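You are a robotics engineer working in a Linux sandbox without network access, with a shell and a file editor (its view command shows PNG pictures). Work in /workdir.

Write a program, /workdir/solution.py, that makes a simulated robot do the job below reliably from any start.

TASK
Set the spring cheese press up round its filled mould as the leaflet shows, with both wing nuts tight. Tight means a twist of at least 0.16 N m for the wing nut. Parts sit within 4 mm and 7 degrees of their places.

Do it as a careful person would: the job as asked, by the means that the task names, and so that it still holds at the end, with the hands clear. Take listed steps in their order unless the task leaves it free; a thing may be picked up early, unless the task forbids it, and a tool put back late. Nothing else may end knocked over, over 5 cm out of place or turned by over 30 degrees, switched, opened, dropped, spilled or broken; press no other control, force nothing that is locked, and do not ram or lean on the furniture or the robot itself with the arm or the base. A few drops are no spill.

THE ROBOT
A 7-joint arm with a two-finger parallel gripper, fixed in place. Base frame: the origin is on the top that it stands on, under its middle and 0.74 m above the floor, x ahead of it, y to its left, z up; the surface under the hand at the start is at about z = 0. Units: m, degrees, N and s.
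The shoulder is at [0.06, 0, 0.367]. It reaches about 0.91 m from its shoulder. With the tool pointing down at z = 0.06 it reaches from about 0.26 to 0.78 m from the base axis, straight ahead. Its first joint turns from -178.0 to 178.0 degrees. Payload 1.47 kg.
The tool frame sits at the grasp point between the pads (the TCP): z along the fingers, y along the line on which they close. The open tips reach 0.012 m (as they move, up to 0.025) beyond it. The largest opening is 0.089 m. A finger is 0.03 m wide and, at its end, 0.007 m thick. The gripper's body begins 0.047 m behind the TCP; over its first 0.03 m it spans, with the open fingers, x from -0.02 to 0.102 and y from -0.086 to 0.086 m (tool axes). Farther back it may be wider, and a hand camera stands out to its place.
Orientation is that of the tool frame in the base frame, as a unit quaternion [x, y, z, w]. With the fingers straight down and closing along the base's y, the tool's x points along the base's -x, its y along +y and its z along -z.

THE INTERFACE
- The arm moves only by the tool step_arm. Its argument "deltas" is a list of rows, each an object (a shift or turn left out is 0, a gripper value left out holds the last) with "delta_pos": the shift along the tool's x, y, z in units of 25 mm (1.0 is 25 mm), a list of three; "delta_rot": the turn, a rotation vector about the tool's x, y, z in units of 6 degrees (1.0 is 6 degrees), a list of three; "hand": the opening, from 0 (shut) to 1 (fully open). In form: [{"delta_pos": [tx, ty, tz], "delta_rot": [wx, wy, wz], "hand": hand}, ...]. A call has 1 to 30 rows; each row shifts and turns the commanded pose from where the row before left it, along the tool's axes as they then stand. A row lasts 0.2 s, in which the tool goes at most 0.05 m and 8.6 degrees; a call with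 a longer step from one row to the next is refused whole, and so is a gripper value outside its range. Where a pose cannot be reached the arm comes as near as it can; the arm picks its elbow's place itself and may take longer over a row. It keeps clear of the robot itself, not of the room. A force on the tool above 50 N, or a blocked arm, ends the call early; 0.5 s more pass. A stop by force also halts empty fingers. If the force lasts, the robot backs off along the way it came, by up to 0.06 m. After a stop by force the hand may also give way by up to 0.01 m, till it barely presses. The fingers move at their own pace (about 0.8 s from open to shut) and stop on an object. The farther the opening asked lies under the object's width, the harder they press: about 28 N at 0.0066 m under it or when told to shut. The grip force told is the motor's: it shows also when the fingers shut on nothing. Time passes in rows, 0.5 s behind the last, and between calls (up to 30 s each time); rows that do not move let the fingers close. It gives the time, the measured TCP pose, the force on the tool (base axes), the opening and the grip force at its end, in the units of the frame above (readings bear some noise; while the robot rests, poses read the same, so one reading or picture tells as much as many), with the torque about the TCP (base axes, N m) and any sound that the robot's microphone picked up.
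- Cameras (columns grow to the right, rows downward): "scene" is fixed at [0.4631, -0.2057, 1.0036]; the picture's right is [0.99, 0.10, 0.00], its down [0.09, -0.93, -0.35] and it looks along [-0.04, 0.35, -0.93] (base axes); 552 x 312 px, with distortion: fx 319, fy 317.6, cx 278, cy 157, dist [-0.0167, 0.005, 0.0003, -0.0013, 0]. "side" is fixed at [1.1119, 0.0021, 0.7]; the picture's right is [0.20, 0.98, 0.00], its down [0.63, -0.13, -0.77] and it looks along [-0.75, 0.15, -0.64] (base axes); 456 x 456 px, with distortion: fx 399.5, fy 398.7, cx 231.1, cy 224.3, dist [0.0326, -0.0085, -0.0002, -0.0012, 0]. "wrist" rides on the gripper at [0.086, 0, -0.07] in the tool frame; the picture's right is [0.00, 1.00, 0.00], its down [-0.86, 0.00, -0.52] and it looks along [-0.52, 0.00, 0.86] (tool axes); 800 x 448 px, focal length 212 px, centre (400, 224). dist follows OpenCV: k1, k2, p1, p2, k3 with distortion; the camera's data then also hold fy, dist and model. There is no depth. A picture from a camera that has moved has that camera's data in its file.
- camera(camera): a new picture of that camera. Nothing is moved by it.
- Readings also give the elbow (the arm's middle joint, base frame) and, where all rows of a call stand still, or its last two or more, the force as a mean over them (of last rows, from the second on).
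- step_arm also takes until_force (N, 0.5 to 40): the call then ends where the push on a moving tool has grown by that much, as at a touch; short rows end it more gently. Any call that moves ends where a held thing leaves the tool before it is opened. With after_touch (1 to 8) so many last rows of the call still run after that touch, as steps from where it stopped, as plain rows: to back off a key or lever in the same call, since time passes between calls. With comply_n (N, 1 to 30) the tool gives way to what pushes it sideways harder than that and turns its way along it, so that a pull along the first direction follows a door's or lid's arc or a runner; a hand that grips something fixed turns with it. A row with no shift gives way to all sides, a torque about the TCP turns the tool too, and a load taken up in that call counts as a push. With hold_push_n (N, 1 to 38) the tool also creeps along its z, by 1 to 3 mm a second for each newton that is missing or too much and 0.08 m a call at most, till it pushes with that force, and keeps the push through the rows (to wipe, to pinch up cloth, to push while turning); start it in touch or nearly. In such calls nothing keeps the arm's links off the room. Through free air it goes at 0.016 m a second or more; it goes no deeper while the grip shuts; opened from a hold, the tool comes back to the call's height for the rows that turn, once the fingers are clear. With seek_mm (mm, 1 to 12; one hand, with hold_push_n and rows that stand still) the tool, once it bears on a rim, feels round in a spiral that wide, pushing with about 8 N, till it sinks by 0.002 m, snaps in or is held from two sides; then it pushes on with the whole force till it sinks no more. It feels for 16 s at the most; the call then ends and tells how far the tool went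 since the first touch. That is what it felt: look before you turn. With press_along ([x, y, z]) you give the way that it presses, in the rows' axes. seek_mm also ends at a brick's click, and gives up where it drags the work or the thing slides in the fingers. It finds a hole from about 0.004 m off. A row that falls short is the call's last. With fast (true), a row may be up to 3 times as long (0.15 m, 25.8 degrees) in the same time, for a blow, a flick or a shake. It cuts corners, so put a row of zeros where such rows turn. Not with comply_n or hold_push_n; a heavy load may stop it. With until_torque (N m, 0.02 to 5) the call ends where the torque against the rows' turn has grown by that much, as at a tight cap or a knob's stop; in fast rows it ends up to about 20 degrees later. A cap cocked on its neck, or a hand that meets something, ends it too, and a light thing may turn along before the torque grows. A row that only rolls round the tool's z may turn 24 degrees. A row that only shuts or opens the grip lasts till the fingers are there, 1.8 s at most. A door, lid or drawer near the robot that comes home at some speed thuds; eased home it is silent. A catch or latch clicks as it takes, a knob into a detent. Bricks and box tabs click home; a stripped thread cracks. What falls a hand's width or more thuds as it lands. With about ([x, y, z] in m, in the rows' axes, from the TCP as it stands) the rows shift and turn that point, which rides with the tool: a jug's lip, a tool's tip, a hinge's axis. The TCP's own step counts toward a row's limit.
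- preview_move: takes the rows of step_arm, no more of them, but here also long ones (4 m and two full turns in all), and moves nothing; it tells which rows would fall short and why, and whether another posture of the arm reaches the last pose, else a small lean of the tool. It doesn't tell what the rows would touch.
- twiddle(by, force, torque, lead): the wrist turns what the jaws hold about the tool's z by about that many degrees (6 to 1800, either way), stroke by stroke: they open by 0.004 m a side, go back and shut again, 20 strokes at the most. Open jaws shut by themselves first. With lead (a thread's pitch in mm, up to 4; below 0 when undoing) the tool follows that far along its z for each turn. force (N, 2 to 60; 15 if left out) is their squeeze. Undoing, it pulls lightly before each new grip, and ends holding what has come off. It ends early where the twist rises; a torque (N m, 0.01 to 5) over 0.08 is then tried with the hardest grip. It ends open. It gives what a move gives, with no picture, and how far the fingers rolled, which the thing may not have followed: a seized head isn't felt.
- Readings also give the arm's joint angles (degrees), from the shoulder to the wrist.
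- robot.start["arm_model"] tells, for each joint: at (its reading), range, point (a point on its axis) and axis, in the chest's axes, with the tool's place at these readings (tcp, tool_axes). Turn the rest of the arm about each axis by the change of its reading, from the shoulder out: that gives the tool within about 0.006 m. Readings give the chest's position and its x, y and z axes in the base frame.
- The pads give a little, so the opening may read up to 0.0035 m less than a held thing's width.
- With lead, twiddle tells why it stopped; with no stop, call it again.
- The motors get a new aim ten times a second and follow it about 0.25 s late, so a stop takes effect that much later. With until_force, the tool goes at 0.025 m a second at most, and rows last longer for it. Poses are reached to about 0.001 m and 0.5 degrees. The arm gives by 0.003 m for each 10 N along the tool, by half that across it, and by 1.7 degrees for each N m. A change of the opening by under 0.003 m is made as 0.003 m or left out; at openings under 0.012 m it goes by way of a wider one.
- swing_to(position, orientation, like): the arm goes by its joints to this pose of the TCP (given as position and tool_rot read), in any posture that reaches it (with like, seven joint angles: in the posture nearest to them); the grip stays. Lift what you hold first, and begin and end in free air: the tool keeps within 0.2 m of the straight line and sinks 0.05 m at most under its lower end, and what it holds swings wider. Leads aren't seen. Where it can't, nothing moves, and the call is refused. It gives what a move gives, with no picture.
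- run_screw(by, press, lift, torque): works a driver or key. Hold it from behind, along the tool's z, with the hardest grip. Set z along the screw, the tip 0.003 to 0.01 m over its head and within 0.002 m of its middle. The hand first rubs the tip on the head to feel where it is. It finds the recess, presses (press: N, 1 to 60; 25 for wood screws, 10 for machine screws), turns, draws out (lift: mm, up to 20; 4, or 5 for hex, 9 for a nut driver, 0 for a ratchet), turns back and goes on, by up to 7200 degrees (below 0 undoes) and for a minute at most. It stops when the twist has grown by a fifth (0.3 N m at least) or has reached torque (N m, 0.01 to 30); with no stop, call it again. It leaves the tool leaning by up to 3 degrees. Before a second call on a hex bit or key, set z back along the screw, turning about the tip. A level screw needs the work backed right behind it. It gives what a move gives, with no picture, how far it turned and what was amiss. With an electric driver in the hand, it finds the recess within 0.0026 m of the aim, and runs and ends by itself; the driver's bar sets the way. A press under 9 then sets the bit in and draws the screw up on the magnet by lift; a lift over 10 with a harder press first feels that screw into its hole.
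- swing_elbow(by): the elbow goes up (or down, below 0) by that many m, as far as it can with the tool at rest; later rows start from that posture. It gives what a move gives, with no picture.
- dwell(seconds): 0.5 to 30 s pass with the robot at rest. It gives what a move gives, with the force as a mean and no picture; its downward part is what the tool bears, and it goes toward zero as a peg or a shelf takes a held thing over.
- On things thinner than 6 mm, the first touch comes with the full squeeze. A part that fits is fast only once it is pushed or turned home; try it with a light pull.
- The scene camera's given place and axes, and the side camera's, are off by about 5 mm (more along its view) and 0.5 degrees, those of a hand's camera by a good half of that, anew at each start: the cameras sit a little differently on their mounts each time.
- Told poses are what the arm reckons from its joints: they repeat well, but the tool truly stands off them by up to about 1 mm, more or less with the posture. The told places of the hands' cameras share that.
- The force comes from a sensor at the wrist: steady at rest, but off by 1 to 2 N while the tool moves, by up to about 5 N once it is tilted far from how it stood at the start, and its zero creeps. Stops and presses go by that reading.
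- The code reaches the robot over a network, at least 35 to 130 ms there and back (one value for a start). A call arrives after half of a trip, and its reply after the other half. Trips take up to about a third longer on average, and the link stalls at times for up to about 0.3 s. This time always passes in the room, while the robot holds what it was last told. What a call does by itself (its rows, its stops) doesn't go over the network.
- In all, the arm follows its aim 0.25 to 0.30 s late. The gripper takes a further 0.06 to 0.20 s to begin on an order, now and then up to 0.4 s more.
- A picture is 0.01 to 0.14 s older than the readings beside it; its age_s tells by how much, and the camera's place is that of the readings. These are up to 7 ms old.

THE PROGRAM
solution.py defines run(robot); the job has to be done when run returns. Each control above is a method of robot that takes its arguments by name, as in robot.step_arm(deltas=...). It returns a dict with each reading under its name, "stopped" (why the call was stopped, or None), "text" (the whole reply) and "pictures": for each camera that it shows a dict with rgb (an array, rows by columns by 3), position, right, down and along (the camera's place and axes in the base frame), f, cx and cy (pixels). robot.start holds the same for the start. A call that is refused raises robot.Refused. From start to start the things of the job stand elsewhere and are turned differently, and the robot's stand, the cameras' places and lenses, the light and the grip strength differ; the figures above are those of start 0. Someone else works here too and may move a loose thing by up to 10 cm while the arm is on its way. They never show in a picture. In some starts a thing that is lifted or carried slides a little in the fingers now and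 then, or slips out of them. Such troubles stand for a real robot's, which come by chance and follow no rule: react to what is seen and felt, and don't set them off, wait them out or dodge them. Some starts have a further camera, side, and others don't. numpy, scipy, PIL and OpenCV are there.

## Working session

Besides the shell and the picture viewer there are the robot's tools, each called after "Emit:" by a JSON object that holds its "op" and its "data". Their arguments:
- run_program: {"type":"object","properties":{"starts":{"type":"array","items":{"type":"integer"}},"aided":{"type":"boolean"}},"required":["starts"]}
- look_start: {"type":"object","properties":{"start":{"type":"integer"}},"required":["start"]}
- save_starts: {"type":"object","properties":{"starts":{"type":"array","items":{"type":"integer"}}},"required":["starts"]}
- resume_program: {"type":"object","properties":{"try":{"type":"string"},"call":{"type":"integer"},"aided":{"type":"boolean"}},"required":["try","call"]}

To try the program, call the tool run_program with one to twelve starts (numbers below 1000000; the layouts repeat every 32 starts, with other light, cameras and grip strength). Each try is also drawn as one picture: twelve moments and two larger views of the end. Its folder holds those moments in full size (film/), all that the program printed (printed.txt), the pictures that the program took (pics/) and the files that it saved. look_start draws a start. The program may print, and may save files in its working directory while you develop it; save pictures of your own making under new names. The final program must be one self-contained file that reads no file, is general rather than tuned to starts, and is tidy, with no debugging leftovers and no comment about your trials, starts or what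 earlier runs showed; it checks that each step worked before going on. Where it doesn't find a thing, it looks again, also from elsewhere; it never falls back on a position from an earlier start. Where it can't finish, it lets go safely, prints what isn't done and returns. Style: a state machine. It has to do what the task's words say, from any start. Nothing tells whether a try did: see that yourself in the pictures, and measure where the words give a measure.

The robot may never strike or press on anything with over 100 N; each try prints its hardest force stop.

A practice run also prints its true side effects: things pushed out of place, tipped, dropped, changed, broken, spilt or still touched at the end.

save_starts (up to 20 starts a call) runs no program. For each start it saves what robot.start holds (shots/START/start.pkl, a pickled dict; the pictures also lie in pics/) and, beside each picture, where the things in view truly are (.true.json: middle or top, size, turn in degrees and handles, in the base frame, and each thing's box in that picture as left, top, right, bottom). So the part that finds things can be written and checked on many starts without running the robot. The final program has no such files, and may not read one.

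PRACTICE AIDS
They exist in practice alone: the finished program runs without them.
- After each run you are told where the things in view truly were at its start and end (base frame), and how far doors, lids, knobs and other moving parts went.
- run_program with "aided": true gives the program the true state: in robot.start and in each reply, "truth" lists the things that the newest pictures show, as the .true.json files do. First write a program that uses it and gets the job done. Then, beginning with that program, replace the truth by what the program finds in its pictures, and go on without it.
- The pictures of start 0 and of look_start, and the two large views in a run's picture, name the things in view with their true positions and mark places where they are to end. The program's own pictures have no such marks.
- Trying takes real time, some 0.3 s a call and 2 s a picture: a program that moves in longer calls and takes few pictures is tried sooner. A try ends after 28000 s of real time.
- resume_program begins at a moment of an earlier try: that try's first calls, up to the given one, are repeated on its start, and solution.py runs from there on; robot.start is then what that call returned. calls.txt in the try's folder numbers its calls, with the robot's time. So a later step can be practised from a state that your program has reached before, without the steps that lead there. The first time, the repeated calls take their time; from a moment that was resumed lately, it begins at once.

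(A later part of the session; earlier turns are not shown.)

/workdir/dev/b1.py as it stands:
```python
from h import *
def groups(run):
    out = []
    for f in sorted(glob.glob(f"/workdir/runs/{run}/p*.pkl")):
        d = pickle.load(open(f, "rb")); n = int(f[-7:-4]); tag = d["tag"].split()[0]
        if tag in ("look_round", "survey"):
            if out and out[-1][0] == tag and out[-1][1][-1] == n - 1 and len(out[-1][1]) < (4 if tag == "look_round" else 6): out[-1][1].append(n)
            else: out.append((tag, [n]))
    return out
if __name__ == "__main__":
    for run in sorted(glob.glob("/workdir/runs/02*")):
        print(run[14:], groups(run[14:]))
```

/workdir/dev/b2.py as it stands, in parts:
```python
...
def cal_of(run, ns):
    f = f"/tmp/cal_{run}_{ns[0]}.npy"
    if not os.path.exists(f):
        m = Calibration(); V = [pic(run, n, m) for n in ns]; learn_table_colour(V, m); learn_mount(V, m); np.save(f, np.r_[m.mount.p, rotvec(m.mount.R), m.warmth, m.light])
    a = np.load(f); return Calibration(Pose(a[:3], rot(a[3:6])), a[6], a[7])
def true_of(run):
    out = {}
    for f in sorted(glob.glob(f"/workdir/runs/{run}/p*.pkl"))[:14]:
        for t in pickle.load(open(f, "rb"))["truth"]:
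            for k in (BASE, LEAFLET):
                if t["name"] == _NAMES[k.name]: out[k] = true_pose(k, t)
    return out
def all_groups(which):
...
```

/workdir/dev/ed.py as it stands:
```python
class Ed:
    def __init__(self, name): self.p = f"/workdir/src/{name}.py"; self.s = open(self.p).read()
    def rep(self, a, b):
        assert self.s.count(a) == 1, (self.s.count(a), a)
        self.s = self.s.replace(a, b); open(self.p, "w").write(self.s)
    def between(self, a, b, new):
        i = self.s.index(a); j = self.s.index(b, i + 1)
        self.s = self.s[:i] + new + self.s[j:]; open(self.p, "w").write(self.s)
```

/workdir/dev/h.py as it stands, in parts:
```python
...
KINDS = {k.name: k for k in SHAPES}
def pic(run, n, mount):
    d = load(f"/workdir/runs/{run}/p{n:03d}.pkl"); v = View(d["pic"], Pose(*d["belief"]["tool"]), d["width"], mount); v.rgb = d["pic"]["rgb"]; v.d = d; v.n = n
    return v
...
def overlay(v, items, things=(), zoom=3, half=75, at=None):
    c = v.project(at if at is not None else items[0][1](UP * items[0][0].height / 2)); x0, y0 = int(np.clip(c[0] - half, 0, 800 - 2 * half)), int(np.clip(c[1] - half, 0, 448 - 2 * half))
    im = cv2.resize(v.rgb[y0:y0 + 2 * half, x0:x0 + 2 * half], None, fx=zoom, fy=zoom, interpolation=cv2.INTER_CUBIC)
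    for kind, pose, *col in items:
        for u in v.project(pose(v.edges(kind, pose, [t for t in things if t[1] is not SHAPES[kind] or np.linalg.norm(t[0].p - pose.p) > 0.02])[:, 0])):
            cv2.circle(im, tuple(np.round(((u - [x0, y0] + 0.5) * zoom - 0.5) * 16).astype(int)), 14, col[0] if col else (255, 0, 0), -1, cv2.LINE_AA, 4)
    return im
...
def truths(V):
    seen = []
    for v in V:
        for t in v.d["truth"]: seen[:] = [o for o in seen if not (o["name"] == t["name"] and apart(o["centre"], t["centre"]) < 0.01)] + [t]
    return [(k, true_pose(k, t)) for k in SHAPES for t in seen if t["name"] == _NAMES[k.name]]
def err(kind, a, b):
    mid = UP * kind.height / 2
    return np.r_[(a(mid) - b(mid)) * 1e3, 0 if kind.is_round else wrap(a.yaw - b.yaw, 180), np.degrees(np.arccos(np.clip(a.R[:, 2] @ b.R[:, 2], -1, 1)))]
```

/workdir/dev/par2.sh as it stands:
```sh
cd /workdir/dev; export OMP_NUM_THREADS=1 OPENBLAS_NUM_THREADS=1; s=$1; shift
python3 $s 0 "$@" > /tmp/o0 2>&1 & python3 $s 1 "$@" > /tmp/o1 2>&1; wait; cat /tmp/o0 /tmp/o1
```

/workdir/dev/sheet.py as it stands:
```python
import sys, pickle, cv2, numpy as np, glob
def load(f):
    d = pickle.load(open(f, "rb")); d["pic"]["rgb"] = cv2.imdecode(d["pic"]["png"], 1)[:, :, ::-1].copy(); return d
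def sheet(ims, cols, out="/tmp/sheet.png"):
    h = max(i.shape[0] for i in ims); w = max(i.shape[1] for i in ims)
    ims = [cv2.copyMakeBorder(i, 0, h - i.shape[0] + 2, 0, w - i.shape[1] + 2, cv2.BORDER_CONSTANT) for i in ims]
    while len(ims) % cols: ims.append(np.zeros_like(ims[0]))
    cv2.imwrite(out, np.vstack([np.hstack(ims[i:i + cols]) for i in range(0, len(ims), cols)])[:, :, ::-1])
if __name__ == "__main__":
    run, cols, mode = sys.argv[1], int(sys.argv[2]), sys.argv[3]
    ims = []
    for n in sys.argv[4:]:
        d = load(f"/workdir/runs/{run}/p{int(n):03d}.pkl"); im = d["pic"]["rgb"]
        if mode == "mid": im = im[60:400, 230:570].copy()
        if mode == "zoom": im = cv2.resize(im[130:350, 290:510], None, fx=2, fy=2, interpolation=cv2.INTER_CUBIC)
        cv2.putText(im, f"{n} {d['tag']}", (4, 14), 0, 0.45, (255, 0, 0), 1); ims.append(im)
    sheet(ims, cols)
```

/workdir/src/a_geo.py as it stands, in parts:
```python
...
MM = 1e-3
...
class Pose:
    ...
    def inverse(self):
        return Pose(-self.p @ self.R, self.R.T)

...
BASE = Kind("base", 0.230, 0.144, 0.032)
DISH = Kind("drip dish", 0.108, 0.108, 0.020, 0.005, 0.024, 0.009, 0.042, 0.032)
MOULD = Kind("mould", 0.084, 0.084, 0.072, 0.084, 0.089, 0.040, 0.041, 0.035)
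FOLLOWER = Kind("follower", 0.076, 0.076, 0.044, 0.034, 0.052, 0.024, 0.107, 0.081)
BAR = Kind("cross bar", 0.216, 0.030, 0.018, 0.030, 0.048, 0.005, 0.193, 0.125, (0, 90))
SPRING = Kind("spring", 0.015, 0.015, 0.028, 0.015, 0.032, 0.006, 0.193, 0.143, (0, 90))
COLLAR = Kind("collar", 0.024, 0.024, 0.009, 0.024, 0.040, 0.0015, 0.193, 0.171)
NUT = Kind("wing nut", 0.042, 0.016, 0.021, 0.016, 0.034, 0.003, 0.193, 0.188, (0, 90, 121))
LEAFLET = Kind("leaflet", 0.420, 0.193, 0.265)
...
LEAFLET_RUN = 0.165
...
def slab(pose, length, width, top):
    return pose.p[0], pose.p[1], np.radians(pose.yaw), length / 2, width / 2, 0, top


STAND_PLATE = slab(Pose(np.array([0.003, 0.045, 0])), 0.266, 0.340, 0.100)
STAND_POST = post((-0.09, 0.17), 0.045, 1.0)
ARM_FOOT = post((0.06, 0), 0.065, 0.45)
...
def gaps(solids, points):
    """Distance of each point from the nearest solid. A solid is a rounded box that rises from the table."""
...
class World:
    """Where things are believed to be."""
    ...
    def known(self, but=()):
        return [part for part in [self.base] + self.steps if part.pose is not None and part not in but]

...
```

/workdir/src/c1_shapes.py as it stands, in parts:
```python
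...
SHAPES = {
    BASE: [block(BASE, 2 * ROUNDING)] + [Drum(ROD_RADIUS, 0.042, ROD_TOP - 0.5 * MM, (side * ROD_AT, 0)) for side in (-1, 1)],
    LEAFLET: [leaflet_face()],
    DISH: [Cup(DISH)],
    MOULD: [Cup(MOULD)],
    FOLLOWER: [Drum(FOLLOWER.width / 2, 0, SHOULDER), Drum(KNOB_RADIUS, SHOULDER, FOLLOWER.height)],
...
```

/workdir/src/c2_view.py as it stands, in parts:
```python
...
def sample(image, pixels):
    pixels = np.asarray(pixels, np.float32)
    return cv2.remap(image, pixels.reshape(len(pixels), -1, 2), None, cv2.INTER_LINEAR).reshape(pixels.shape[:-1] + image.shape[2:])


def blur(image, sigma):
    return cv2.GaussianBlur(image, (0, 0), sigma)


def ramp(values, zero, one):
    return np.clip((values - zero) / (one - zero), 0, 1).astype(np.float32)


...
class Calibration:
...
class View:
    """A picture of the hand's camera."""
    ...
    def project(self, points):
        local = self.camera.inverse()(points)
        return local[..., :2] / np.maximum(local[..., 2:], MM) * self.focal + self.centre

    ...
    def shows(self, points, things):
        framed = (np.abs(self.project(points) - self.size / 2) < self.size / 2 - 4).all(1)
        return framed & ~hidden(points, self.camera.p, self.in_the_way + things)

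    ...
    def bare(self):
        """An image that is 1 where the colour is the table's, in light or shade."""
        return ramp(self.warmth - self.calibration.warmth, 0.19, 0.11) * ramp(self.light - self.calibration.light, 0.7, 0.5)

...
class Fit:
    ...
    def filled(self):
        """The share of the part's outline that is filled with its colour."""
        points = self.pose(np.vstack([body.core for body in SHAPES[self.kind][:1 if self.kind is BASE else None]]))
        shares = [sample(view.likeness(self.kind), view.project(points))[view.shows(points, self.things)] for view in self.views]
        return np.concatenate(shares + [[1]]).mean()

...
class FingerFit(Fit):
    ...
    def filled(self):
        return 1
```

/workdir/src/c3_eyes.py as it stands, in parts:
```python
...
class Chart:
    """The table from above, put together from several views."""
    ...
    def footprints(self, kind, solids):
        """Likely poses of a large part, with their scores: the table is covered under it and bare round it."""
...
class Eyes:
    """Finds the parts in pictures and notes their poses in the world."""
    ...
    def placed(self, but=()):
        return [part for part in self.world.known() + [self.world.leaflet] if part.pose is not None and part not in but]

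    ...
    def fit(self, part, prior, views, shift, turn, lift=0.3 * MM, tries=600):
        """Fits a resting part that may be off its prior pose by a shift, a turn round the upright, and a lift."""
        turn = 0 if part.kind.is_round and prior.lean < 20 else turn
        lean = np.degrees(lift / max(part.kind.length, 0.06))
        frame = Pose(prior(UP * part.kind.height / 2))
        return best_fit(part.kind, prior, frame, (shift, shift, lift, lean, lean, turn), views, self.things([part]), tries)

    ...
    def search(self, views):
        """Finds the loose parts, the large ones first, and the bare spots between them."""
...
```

View /tmp/sheet.png

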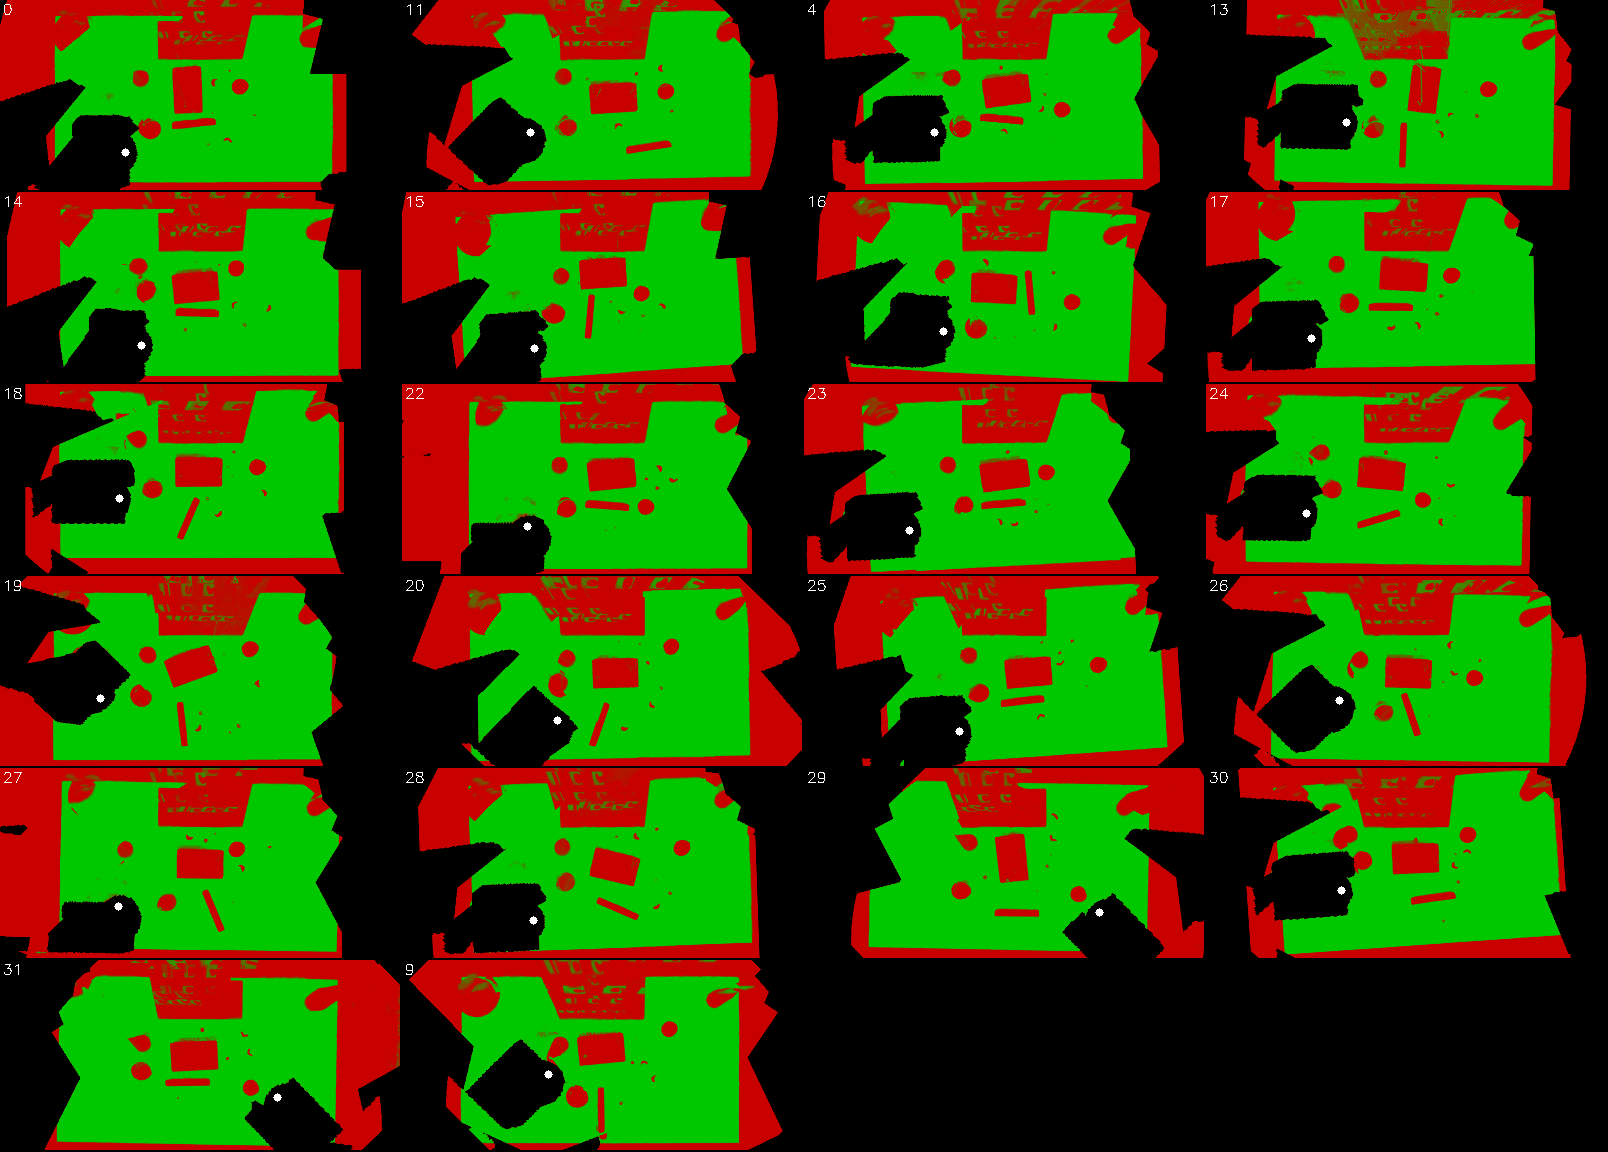

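```bash
cd /workdir && cat > dev/b8.py <<'EOF'
from b2 import *
ims = []
for run, ns, ks in (("021_start13", list(range(5, 11)), (2, 3)),):
    c = cal_of(run, ns); print(c.warmth, c.light)
    for k in ks:
        v = pic(run, ns[k], c); ims += [v.rgb, np.dstack([v.bare(), ramp(v.warmth - c.warmth, -0.1, 0.5), ramp(v.light - c.light, -0.5, 1)]).__mul__(255).astype(np.uint8)]
sheet(ims, 2)
for run, ns in all_groups("s"):
    c = cal_of(run, ns); V = [pic(run, n, c) for n in ns]; T = true_of(run); W, L = [], []
    P = T[LEAFLET](SHAPES[LEAFLET][0].core)
    for v in V:
        ok = v.shows(P, []); W += list(sample(v.warmth, v.project(P))[ok] - c.warmth); L += list(sample(v.light, v.project(P))[ok] - c.light)
    tw = np.concatenate([v.warmth[(np.abs(v.warmth - c.warmth) < 0.15)] - c.warmth for v in V]); tl = np.concatenate([v.light[(np.abs(v.warmth - c.warmth) < 0.05)] - c.light for v in V])
    print(run[9:], "table", round(c.warmth, 2), round(c.light, 2), np.percentile(tw, [5, 50, 95]), np.percentile(tl, [5, 50, 95, 99]), "leaflet", np.percentile(W, [10, 50, 90]), np.percentile(L, [25, 50, 90]))
EOF
cd dev; python3 b8.py
```

```text
-0.004999999999999565 4.909312725067139
0 table -0.06 4.57 [-0.04  0.    0.1 ] [-0.34  0.    0.26  0.37] leaflet [0.2  0.22 0.34] [0.3  0.51 0.72]
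11 table -0.0 4.74 [-0.03  0.01  0.11] [-0.34  0.    0.19  0.25] leaflet [0.19 0.22 0.37] [0.14 0.42 0.56]
4 table -0.08 4.81 [-0.04  0.    0.13] [-0.34  0.    0.21  0.3 ] leaflet [0.19 0.22 0.36] [0.13 0.36 0.66]
13 table -0.0 4.91 [-0.03  0.01  0.12] [-0.34  0.    0.18  0.26] leaflet [0.16 0.22 0.36] [0.08 0.35 0.54]
14 table -0.02 4.67 [-0.04  0.    0.1 ] [-0.44  0.    0.21  0.26] leaflet [0.2  0.22 0.37] [0.21 0.44 0.56]
15 table -0.04 4.6 [-0.03  0.01  0.1 ] [-0.36  0.    0.19  0.25] leaflet [0.21 0.22 0.39] [0.2  0.49 0.61]
16 table -0.07 4.67 [-0.04  0.01  0.1 ] [-0.42  0.    0.23  0.3 ] leaflet [0.2  0.22 0.34] [0.15 0.4  0.62]
17 table -0.03 4.63 [-0.03  0.01  0.1 ] [-0.31  0.    0.2   0.25] leaflet [0.2  0.22 0.37] [0.26 0.53 0.65]
18 table -0.07 4.66 [-0.03  0.01  0.1 ] [-0.36  0.    0.19  0.26] leaflet [0.21 0.22 0.34] [0.17 0.48 0.61]
22 table -0.02 4.6 [-0.03  0.01  0.1 ] [-0.31  0.    0.21  0.28] leaflet [0.2  0.22 0.34] [0.29 0.48 0.67]
23 table -0.1 4.6 [-0.03  0.01  0.09] [-0.36  0.    0.21  0.27] leaflet [0.21 0.22 0.38] [0.22 0.51 0.65]
24 table -0.03 4.52 [-0.04  0.    0.11] [-0.43  0.    0.21  0.27] leaflet [0.2  0.21 0.33] [0.21 0.54 0.63]
19 table -0.02 4.79 [-0.03  0.01  0.13] [-0.35  0.    0.2   0.25] leaflet [0.18 0.21 0.36] [0.09 0.46 0.62]
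20 table -0.02 4.69 [-0.04  0.    0.1 ] [-0.36  0.    0.21  0.27] leaflet [0.19 0.22 0.33] [0.22 0.46 0.65]
25 table -0.13 4.78 [-0.04  0.    0.1 ] [-0.38  0.    0.2   0.26] leaflet [0.2  0.23 0.34] [0.19 0.4  0.59]
26 table -0.09 4.72 [-0.03  0.01  0.11] [-0.35  0.    0.2   0.25] leaflet [0.2  0.23 0.34] [0.14 0.35 0.56]
27 table -0.09 4.81 [-0.04  0.    0.11] [-0.39  0.    0.22  0.27] leaflet [0.2  0.22 0.28] [0.32 0.48 0.63]
28 table -0.09 4.87 [-0.04  0.    0.11] [-0.39  0.    0.18  0.22] leaflet [0.19 0.22 0.33] [0.22 0.4  0.6 ]
29 table -0.04 4.64 [-0.03  0.01  0.09] [-0.37  0.    0.22  0.31] leaflet [0.2  0.21 0.34] [0.35 0.54 0.66]
30 table -0.1 4.67 [-0.03  0.01  0.08] [-0.34  0.    0.19  0.25] leaflet [0.21 0.23 0.34] [0.14 0.38 0.57]
31 table -0.04 4.59 [-0.03  0.01  0.11] [-0.33  0.    0.22  0.3 ] leaflet [0.19 0.21 0.34] [0.33 0.58 0.71]
9 table -0.0 4.7 [-0.03  0.    0.11] [-0.35  0.    0.21  0.28] leaflet [0.2  0.22 0.36] [0.12 0.37 0.6 ]
```

View /tmp/sheet.png

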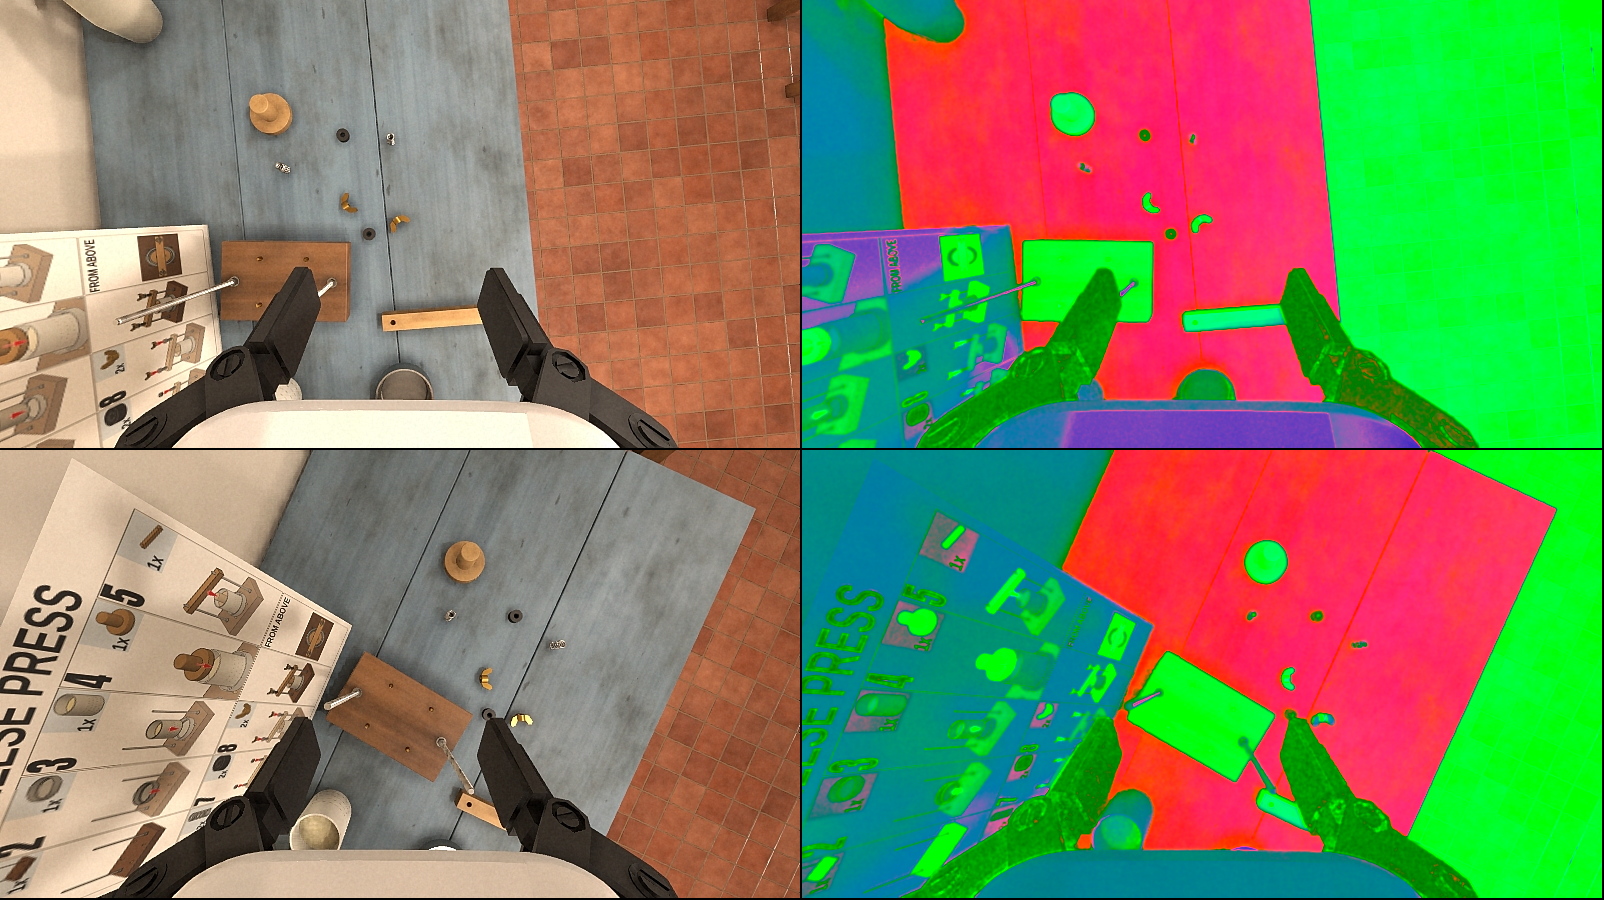

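```bash
cd /workdir && python3 - <<'EOF'
import sys; sys.path.insert(0, "/workdir/dev")
from ed import Ed
e = Ed("c2_view")
e.rep("""        return ramp(self.warmth - self.calibration.warmth, 0.19, 0.11) * ramp(self.light - self.calibration.light, 0.7, 0.5)
""", """        too_light = min(self.calibration.light + 0.7, np.log(245))
        return ramp(self.warmth - self.calibration.warmth, 0.19, 0.11) * ramp(self.light, too_light, too_light - 0.15)
""")
e = Ed("a_geo")
e.rep("""            wall = gaps([slab(pose @ Pose(np.array([0, 0.62, 0])), 3, 1, 2)], points)
            gap = np.minimum(gap, np.minimum(np.maximum(card, face), wall))
""", """            wall = slab(pose @ Pose(np.array([0, 0.62, 0])), 3, 1, 2)
            crockery = [slab(pose @ Pose(np.array([side * 0.7, 0, 0])), 0.4, 0.24, 0.2) for side in (-1, 1)]    # in the back corners
            gap = np.minimum(gap, np.minimum(np.maximum(card, face), gaps([wall] + crockery, points)))
""")
EOF
cat > dev/b9.py <<'EOF'
from b2 import *
import h
LOG = []
h.trace = lambda *a: LOG.append(a)
def pic2(run, n, c, gain, sig, noise):
    d = load(f"/workdir/runs/{run}/p{n:03d}.pkl"); im = d["pic"]["rgb"].astype(np.float32) * gain
    if sig: im = blur(im, sig)
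    d["pic"]["rgb"] = np.clip(im + np.random.default_rng(n).normal(size=im.shape) * noise, 0, 255).astype(np.uint8)
    v = View(d["pic"], Pose(*d["belief"]["tool"]), d["width"], c); v.d = d; return v
CASES = [(r, g) for r in ("021_start13", "022_start28", "021_start24", "022_start26") for g in ((1, 0, 0), (1.25, 0, 0), (0.7, 0, 3), (1, 0.8, 3))]
for run, g in CASES[int(sys.argv[1])::2]:
    c = Calibration(); V = [pic2(run, n, c, *g) for n in range(5, 11)]; w = World(); e = Eyes(None, w); e.calibration = c
    LOG.clear(); e.search(V); T = truths(V); text = f"{run[4:]:8s} {g}"
    for a in LOG:
        if a[0] == "  CANDIDATES":
            k = KINDS[a[1]]; n = max(1, sum(p.kind is k and not p.fitted for p in w.steps)); m = sorted(a[2], reverse=True) + [0, 0, 0]
            text += f" {a[1][-6:][:3]} {m[n - 1]:.2f}/{m[n]:.2f}"
    for p in [w.base, w.leaflet] + w.steps:
        if p.pose is None: text += f"\n    {p.kind.name} NONE"; continue
        E = [err(p.kind, p.pose, t) for k, t in T if k is p.kind]
        d = min(E, key=lambda d: np.linalg.norm(d[:3])) if E else np.full(5, 999)
        if np.linalg.norm(d[:3]) > 6 or abs(d[3]) > 12 or 10 < d[4] < 170: text += f"\n    {p.kind.name} {d}"
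    print(text, flush=True)
EOF
dev/par2.sh b9.py
```

```text
start13  (1, 0, 0) bas 0.58/0.09 eaf 0.24/0.07 ss  0.83/0.28 llo 0.70/0.04 p d 0.43/0.16 mou 0.69/0.16 ng  0.48/0.11 col 0.76/0.19 spr 0.22/0.07
start13  (0.7, 0, 3) bas 0.56/0.06 eaf 0.19/0.08 ss  0.82/0.18 llo 0.69/0.10 p d 0.30/0.14 mou 0.65/0.16 ng  0.47/0.11 col 0.74/0.15 spr 0.21/0.07
start28  (1, 0, 0) bas 0.55/0.02 eaf 0.34/0.04 ss  0.82/0.18 llo 0.60/0.05 p d 0.36/0.12 mou 0.59/0.11 ng  0.47/0.10 col 0.73/0.17 spr 0.31/0.05
start28  (0.7, 0, 3) bas 0.53/0.02 eaf 0.31/0.04 ss  0.80/0.18 llo 0.59/0.05 p d 0.26/0.10 mou 0.56/0.11 ng  0.46/0.11 col 0.71/0.11 spr 0.31/0.06
start24  (1, 0, 0) bas 0.53/0.03 eaf 0.28/0.05 ss  0.55/0.18 llo 0.55/0.04 p d 0.30/0.15 mou 0.50/0.10 ng  0.40/0.12 col 0.45/0.15 spr 0.31/0.13
start24  (0.7, 0, 3) bas 0.51/0.03 eaf 0.25/0.05 ss  0.54/0.19 llo 0.53/0.03 p d 0.29/0.15 mou 0.46/0.11 ng  0.38/0.13 col 0.43/0.12 spr 0.29/0.12
start26  (1, 0, 0) bas 0.53/0.02 eaf 0.22/0.03 ss  0.68/0.10 llo 0.65/0.02 p d 0.20/0.13 mou 0.57/0.13 ng  0.48/0.15 col 0.66/0.20 spr 0.30/0.07
start26  (0.7, 0, 3) bas 0.51/0.02 eaf 0.20/0.03 ss  0.68/0.10 llo 0.63/0.02 p d 0.22/0.17 mou 0.55/0.14 ng  0.47/0.15 col 0.62/0.19 spr 0.28/0.07
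start13  (1.25, 0, 0) bas 0.59/0.02 eaf 0.16/0.04 ss  0.61/0.16 llo 0.70/0.03 p d 0.42/0.13 mou 0.61/0.12 ng  0.43/0.11 col 0.78/0.18 spr 0.16/0.14
    leaflet NONE
    spring NONE
start13  (1, 0.8, 3) bas 0.51/0.03 eaf 0.20/0.06 ss  0.77/0.20 llo 0.64/0.03 p d 0.32/0.17 mou 0.58/0.13 ng  0.41/0.10 col 0.77/0.19 spr 0.16/0.05
    spring NONE
start28  (1.25, 0, 0) bas 0.56/0.02 eaf 0.29/0.04 ss  0.78/0.19 llo 0.61/0.06 p d 0.38/0.13 mou 0.61/0.11 ng  0.42/0.10 col 0.72/0.15 spr 0.31/0.06
start28  (1, 0.8, 3) bas 0.50/0.02 eaf 0.25/0.03 ss  0.74/0.16 llo 0.55/0.05 p d 0.28/0.10 mou 0.49/0.09 ng  0.41/0.09 col 0.66/0.11 spr 0.26/0.05
start24  (1.25, 0, 0) bas 0.54/0.03 eaf 0.28/0.05 ss  0.55/0.18 llo 0.56/0.04 p d 0.30/0.15 mou 0.51/0.11 ng  0.40/0.12 col 0.44/0.16 spr 0.31/0.14
start24  (1, 0.8, 3) bas 0.49/0.03 eaf 0.22/0.04 ss  0.51/0.17 llo 0.50/0.03 p d 0.25/0.15 mou 0.43/0.11 ng  0.36/0.12 col 0.36/0.12 spr 0.20/0.11
start26  (1.25, 0, 0) bas 0.55/0.02 eaf 0.22/0.03 ss  0.68/0.10 llo 0.65/0.03 p d 0.26/0.15 mou 0.57/0.14 ng  0.48/0.16 col 0.67/0.21 spr 0.31/0.03
start26  (1, 0.8, 3) bas 0.50/0.02 eaf 0.18/0.02 ss  0.66/0.09 llo 0.60/0.02 p d 0.19/0.15 mou 0.50/0.12 ng  0.45/0.14 col 0.57/0.19 spr 0.15/0.08
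    spring NONE
```

```bash
cd /workdir && cat > dev/b10.py <<'EOF'
from b2 import *
ims = []
for run, ns in all_groups("s")[int(sys.argv[1])::2]:
    c = cal_of(run, ns); V = [pic(run, n, c) for n in ns]; T = truths(V); w = World(); e = Eyes(None, w); e.calibration = c
    for p in [w.base, w.leaflet] + w.steps[1:4]: p.pose = [t for k, t in T if k is p.kind][0]
    chart = Chart(V); part = w.steps[0]; true = [t for k, t in T if k is DISH][0]
    solids = [STAND_PLATE] + [s for o in e.placed([part]) for s in o.solids()]; R = []
    for score, priors in chart.footprints(DISH, solids):
        f = e.fit(part, priors[0], V, 8 * MM, 3); d = err(DISH, f.pose, true)
        R.append((score * f.quality, score, f.quality, f.filled(), np.linalg.norm(d[:2])))
    R.sort(reverse=True); good = [r for r in R if r[4] < 20]; bad = [r for r in R if r not in good]
    fm = lambda L: "%.2f (s%.2f q%.2f f%.2f e%3.0f)" % L[0][:5] if L else "-" * 29
    print(f"{run[4:]:8s} T {fm(good)} F {fm(bad)}", flush=True)
    if run[9:] in ("26", "11"):
        ims = [overlay(v, [(DISH, true)], zoom=2, half=60) for v in V] + [cv2.resize((np.dstack([v.bare()] * 3) * 255).astype(np.uint8)[max(0, int(v.project(true.p)[1]) - 60):, max(0, int(v.project(true.p)[0]) - 60):][:120, :120], None, fx=2, fy=2) if v.shows(true.p[None], []).any() else np.zeros((240, 240, 3), np.uint8) for v in V]
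        sheet(ims, 6, f"/tmp/d{run[9:]}.png")
EOF
dev/par2.sh b10.py; python3 -c "
import cv2, numpy as np
cv2.imwrite('/tmp/sheet.png', np.vstack([cv2.imread('/tmp/d26.png'), cv2.imread('/tmp/d11.png')]))"
```

```text
start0   T 0.32 (s0.77 q0.42 f0.99 e  3) F 0.10 (s0.57 q0.17 f1.00 e894)
start4   T 0.35 (s0.70 q0.50 f0.98 e  0) F 0.12 (s0.60 q0.20 f1.00 e900)
start14  T 0.41 (s0.84 q0.49 f0.86 e  1) F 0.12 (s0.63 q0.20 f1.00 e891)
start16  T 0.37 (s0.73 q0.51 f0.97 e  1) F 0.13 (s0.70 q0.18 f1.00 e802)
start18  T 0.35 (s0.73 q0.48 f0.98 e  2) F 0.10 (s0.57 q0.17 f1.00 e896)
start23  T 0.41 (s0.69 q0.59 f0.99 e  2) F 0.08 (s0.36 q0.23 f1.00 e573)
start19  T 0.45 (s0.76 q0.59 f0.97 e  0) F 0.10 (s0.46 q0.21 f0.98 e910)
start25  T 0.41 (s0.75 q0.54 f0.99 e  1) F 0.11 (s0.58 q0.19 f1.00 e878)
start27  T 0.32 (s0.64 q0.50 f0.98 e  2) F 0.09 (s0.61 q0.15 f1.00 e873)
start29  T 0.42 (s0.65 q0.65 f0.98 e  1) F 0.16 (s0.60 q0.27 f0.99 e911)
start31  T 0.44 (s0.67 q0.66 f0.98 e  0) F 0.17 (s0.69 q0.24 f1.00 e921)
start11  T 0.28 (s0.55 q0.50 f0.97 e  1) F 0.15 (s0.36 q0.43 f1.00 e663)
start13  T 0.43 (s0.70 q0.61 f0.96 e  1) F 0.15 (s0.35 q0.44 f1.00 e517)
start15  T 0.44 (s0.81 q0.55 f1.00 e  1) F 0.11 (s0.54 q0.21 f1.00 e901)
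start17  T 0.49 (s0.80 q0.62 f0.99 e  0) F 0.07 (s0.35 q0.19 f0.97 e521)
start22  T 0.34 (s0.75 q0.45 f0.99 e  1) F 0.10 (s0.60 q0.18 f1.00 e880)
start24  T 0.30 (s0.62 q0.48 f0.98 e  1) F 0.15 (s0.40 q0.36 f1.00 e734)
start20  T 0.39 (s0.82 q0.47 f0.97 e  2) F 0.12 (s0.68 q0.17 f1.00 e893)
start26  T 0.20 (s0.51 q0.39 f0.94 e  3) F 0.17 (s0.33 q0.51 f1.00 e567)
start28  T 0.36 (s0.67 q0.54 f0.98 e  1) F 0.07 (s0.46 q0.16 f0.94 e871)
start30  T 0.34 (s0.63 q0.54 f1.00 e  2) F 0.10 (s0.59 q0.16 f1.00 e897)
start9   T 0.48 (s0.88 q0.54 f0.98 e  1) F 0.12 (s0.66 q0.19 f1.00 e829)
```

View /tmp/sheet.png

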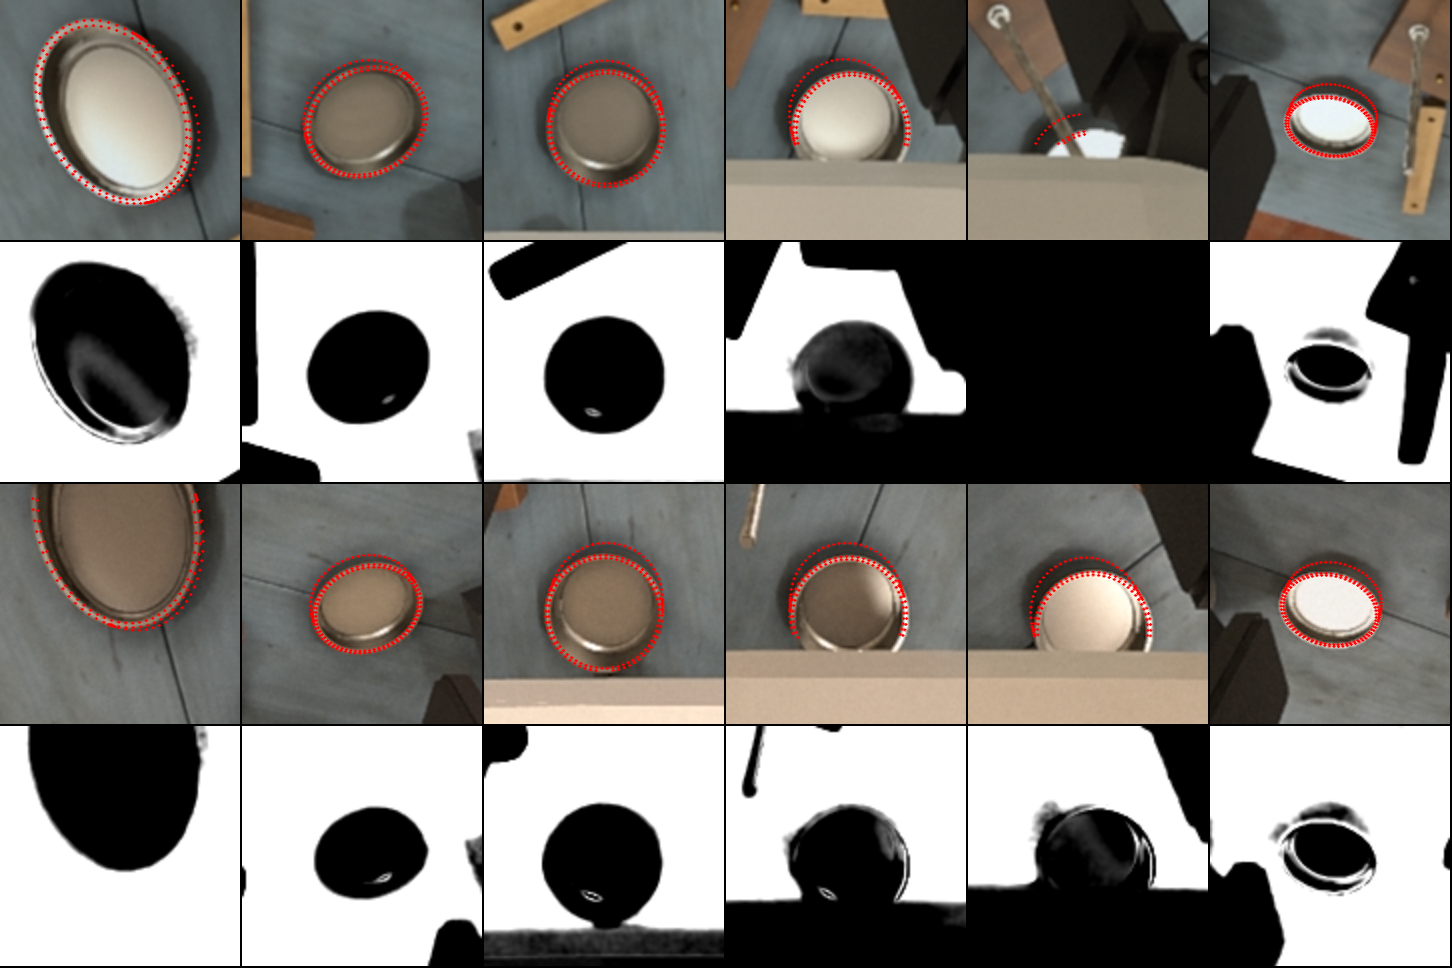

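```bash
cd /workdir && python3 - <<'EOF'
import sys; sys.path.insert(0, "/workdir/dev")
from ed import Ed
e = Ed("c2_view")
e.rep("""        too_light = min(self.calibration.light + 0.7, np.log(245))
        return ramp(self.warmth - self.calibration.warmth, 0.19, 0.11) * ramp(self.light, too_light, too_light - 0.15)
""", """        too_light = min(self.calibration.light + 0.7, np.log(240))
        glare = ramp(cv2.dilate(self.light, np.ones((5, 5))), too_light - 0.15, too_light)
        return ramp(self.warmth - self.calibration.warmth, 0.19, 0.11) * (1 - glare)
""")
e = Ed("a_geo")
e.between("    def room(self, balls", "# ---------------------------------------------------------------- the robot's shape", '''    def backdrop(self):
        """The wall behind the leaflet, and the back corners of the table with their crockery."""
        pose = self.leaflet.pose
        if pose is None:
            return []
        return [slab(pose @ Pose(np.array([0, 0.62, 0])), 3, 1, 2)] + \\
            [slab(pose @ Pose(np.array([side * 0.7, 0, 0])), 0.4, 0.24, 0.2) for side in (-1, 1)]

    def room(self, balls, but=(), fixed=(STAND_PLATE, STAND_POST, ARM_FOOT)):
        """The least distance of balls (..., n, 4) from everything on the table."""
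        points = balls[..., :3]
        gap = gaps([solid for part in self.known(but) for solid in part.solids()] + self.backdrop() + list(fixed), points)
        pose = self.leaflet.pose
        if pose is not None:
            slope = np.array([0, -LEAFLET.height, LEAFLET_RUN]) / np.hypot(LEAFLET.height, LEAFLET_RUN)
            face = (pose.inverse()(points) + [0, LEAFLET.width / 2, 0]) @ slope
            card = gaps([slab(pose, LEAFLET.length, LEAFLET.width, LEAFLET.height)], points)
            gap = np.minimum(gap, np.maximum(card, face))
        return (gap - balls[..., 3]).min(-1)


''')
e = Ed("c3_eyes")
e.rep("    LEAST_MERIT = 0.17\n", "    LEAST_MERIT = {BASE: 0.3, LEAFLET: 0.14, DISH: 0.18, MOULD: 0.28, FOLLOWER: 0.28, BAR: 0.35, SPRING: 0.14, COLLAR: 0.25, NUT: 0.25}\n")
e.rep("""        self.arm, self.world, self.calibration = arm, world, Calibration()
""", """        self.arm, self.world, self.calibration = arm, world, Calibration()
        self.strictness = 1.0    # is lowered while the search goes badly
""")
e.rep("solids = [STAND_PLATE] + [solid for other in others for solid in other.solids()]", "solids = [STAND_PLATE] + self.world.backdrop() + [solid for other in others for solid in other.solids()]")
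e.rep("        return [pose for merit, pose in sorted(found, key=lambda entry: -entry[0]) if merit > self.LEAST_MERIT]",
      "        least = self.LEAST_MERIT[part.kind] * self.strictness\n        return [pose for merit, pose in sorted(found, key=lambda entry: -entry[0]) if merit > least]")
EOF
dev/par2.sh b9.py
```

```text
start13  (1, 0, 0) bas 0.58/0.09 eaf 0.28/0.07 ss  0.83/0.31 llo 0.70/0.12 p d 0.52/0.16 mou 0.71/0.07 ng  0.48/0.11 col 0.76/0.19 spr 0.22/0.07
start13  (0.7, 0, 3) bas 0.57/0.06 eaf 0.17/0.08 ss  0.82/0.18 llo 0.69/0.12 p d 0.37/0.14 mou 0.65/0.07 ng  0.47/0.11 col 0.74/0.15 spr 0.21/0.07
start28  (1, 0, 0) bas 0.55/0.02 eaf 0.33/0.04 ss  0.82/0.18 llo 0.60/0.05 p d 0.43/0.12 mou 0.59/0.08 ng  0.47/0.10 col 0.73/0.17 spr 0.31/0.02
start28  (0.7, 0, 3) bas 0.54/0.02 eaf 0.31/0.04 ss  0.80/0.18 llo 0.59/0.05 p d 0.34/0.10 mou 0.56/0.10 ng  0.46/0.11 col 0.71/0.11 spr 0.31/0.04
start24  (1, 0, 0) bas 0.54/0.03 eaf 0.28/0.05 ss  0.55/0.18 llo 0.55/0.13 p d 0.34/0.15 mou 0.50/0.10 ng  0.40/0.12 col 0.45/0.15 spr 0.31/0.13
start24  (0.7, 0, 3) bas 0.51/0.03 eaf 0.25/0.05 ss  0.54/0.19 llo 0.53/0.03 p d 0.32/0.16 mou 0.46/0.11 ng  0.38/0.13 col 0.43/0.12 spr 0.29/0.12
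start26  (1, 0, 0) bas 0.54/0.02 eaf 0.22/0.03 ss  0.68/0.13 llo 0.65/0.15 p d 0.30/0.15 mou 0.57/0.13 ng  0.48/0.15 col 0.66/0.20 spr 0.30/0.07
start26  (0.7, 0, 3) bas 0.52/0.02 eaf 0.20/0.03 ss  0.68/0.11 llo 0.63/0.15 p d 0.29/0.16 mou 0.55/0.14 ng  0.47/0.15 col 0.62/0.19 spr 0.28/0.07
start13  (1.25, 0, 0) bas 0.59/0.03 eaf 0.31/0.07 ss  0.61/0.31 llo 0.70/0.04 p d 0.52/0.15 mou 0.71/0.06 ng  0.43/0.11 col 0.78/0.18 spr 0.16/0.06
start13  (1, 0.8, 3) bas 0.52/0.03 eaf 0.22/0.06 ss  0.77/0.28 llo 0.64/0.12 p d 0.40/0.13 mou 0.58/0.09 ng  0.41/0.10 col 0.77/0.19 spr 0.16/0.05
start28  (1.25, 0, 0) bas 0.56/0.02 eaf 0.32/0.04 ss  0.78/0.19 llo 0.61/0.06 p d 0.44/0.15 mou 0.63/0.04 ng  0.42/0.10 col 0.72/0.15 spr 0.31/0.07
start28  (1, 0.8, 3) bas 0.50/0.02 eaf 0.25/0.03 ss  0.74/0.16 llo 0.55/0.05 p d 0.34/0.10 mou 0.49/0.09 ng  0.41/0.09 col 0.66/0.11 spr 0.26/0.03
start24  (1.25, 0, 0) bas 0.54/0.03 eaf 0.28/0.05 ss  0.55/0.18 llo 0.56/0.13 p d 0.34/0.15 mou 0.51/0.11 ng  0.40/0.12 col 0.44/0.16 spr 0.31/0.14
start24  (1, 0.8, 3) bas 0.49/0.03 eaf 0.22/0.04 ss  0.51/0.21 llo 0.50/0.03 p d 0.28/0.15 mou 0.43/0.10 ng  0.36/0.12 col 0.36/0.12 spr 0.20/0.11
start26  (1.25, 0, 0) bas 0.56/0.02 eaf 0.23/0.03 ss  0.68/0.13 llo 0.65/0.16 p d 0.36/0.16 mou 0.57/0.15 ng  0.48/0.16 col 0.67/0.21 spr 0.31/0.03
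start26  (1, 0.8, 3) bas 0.50/0.02 eaf 0.18/0.02 ss  0.66/0.12 llo 0.60/0.15 p d 0.27/0.16 mou 0.50/0.12 ng  0.45/0.14 col 0.57/0.19 spr 0.15/0.08
```

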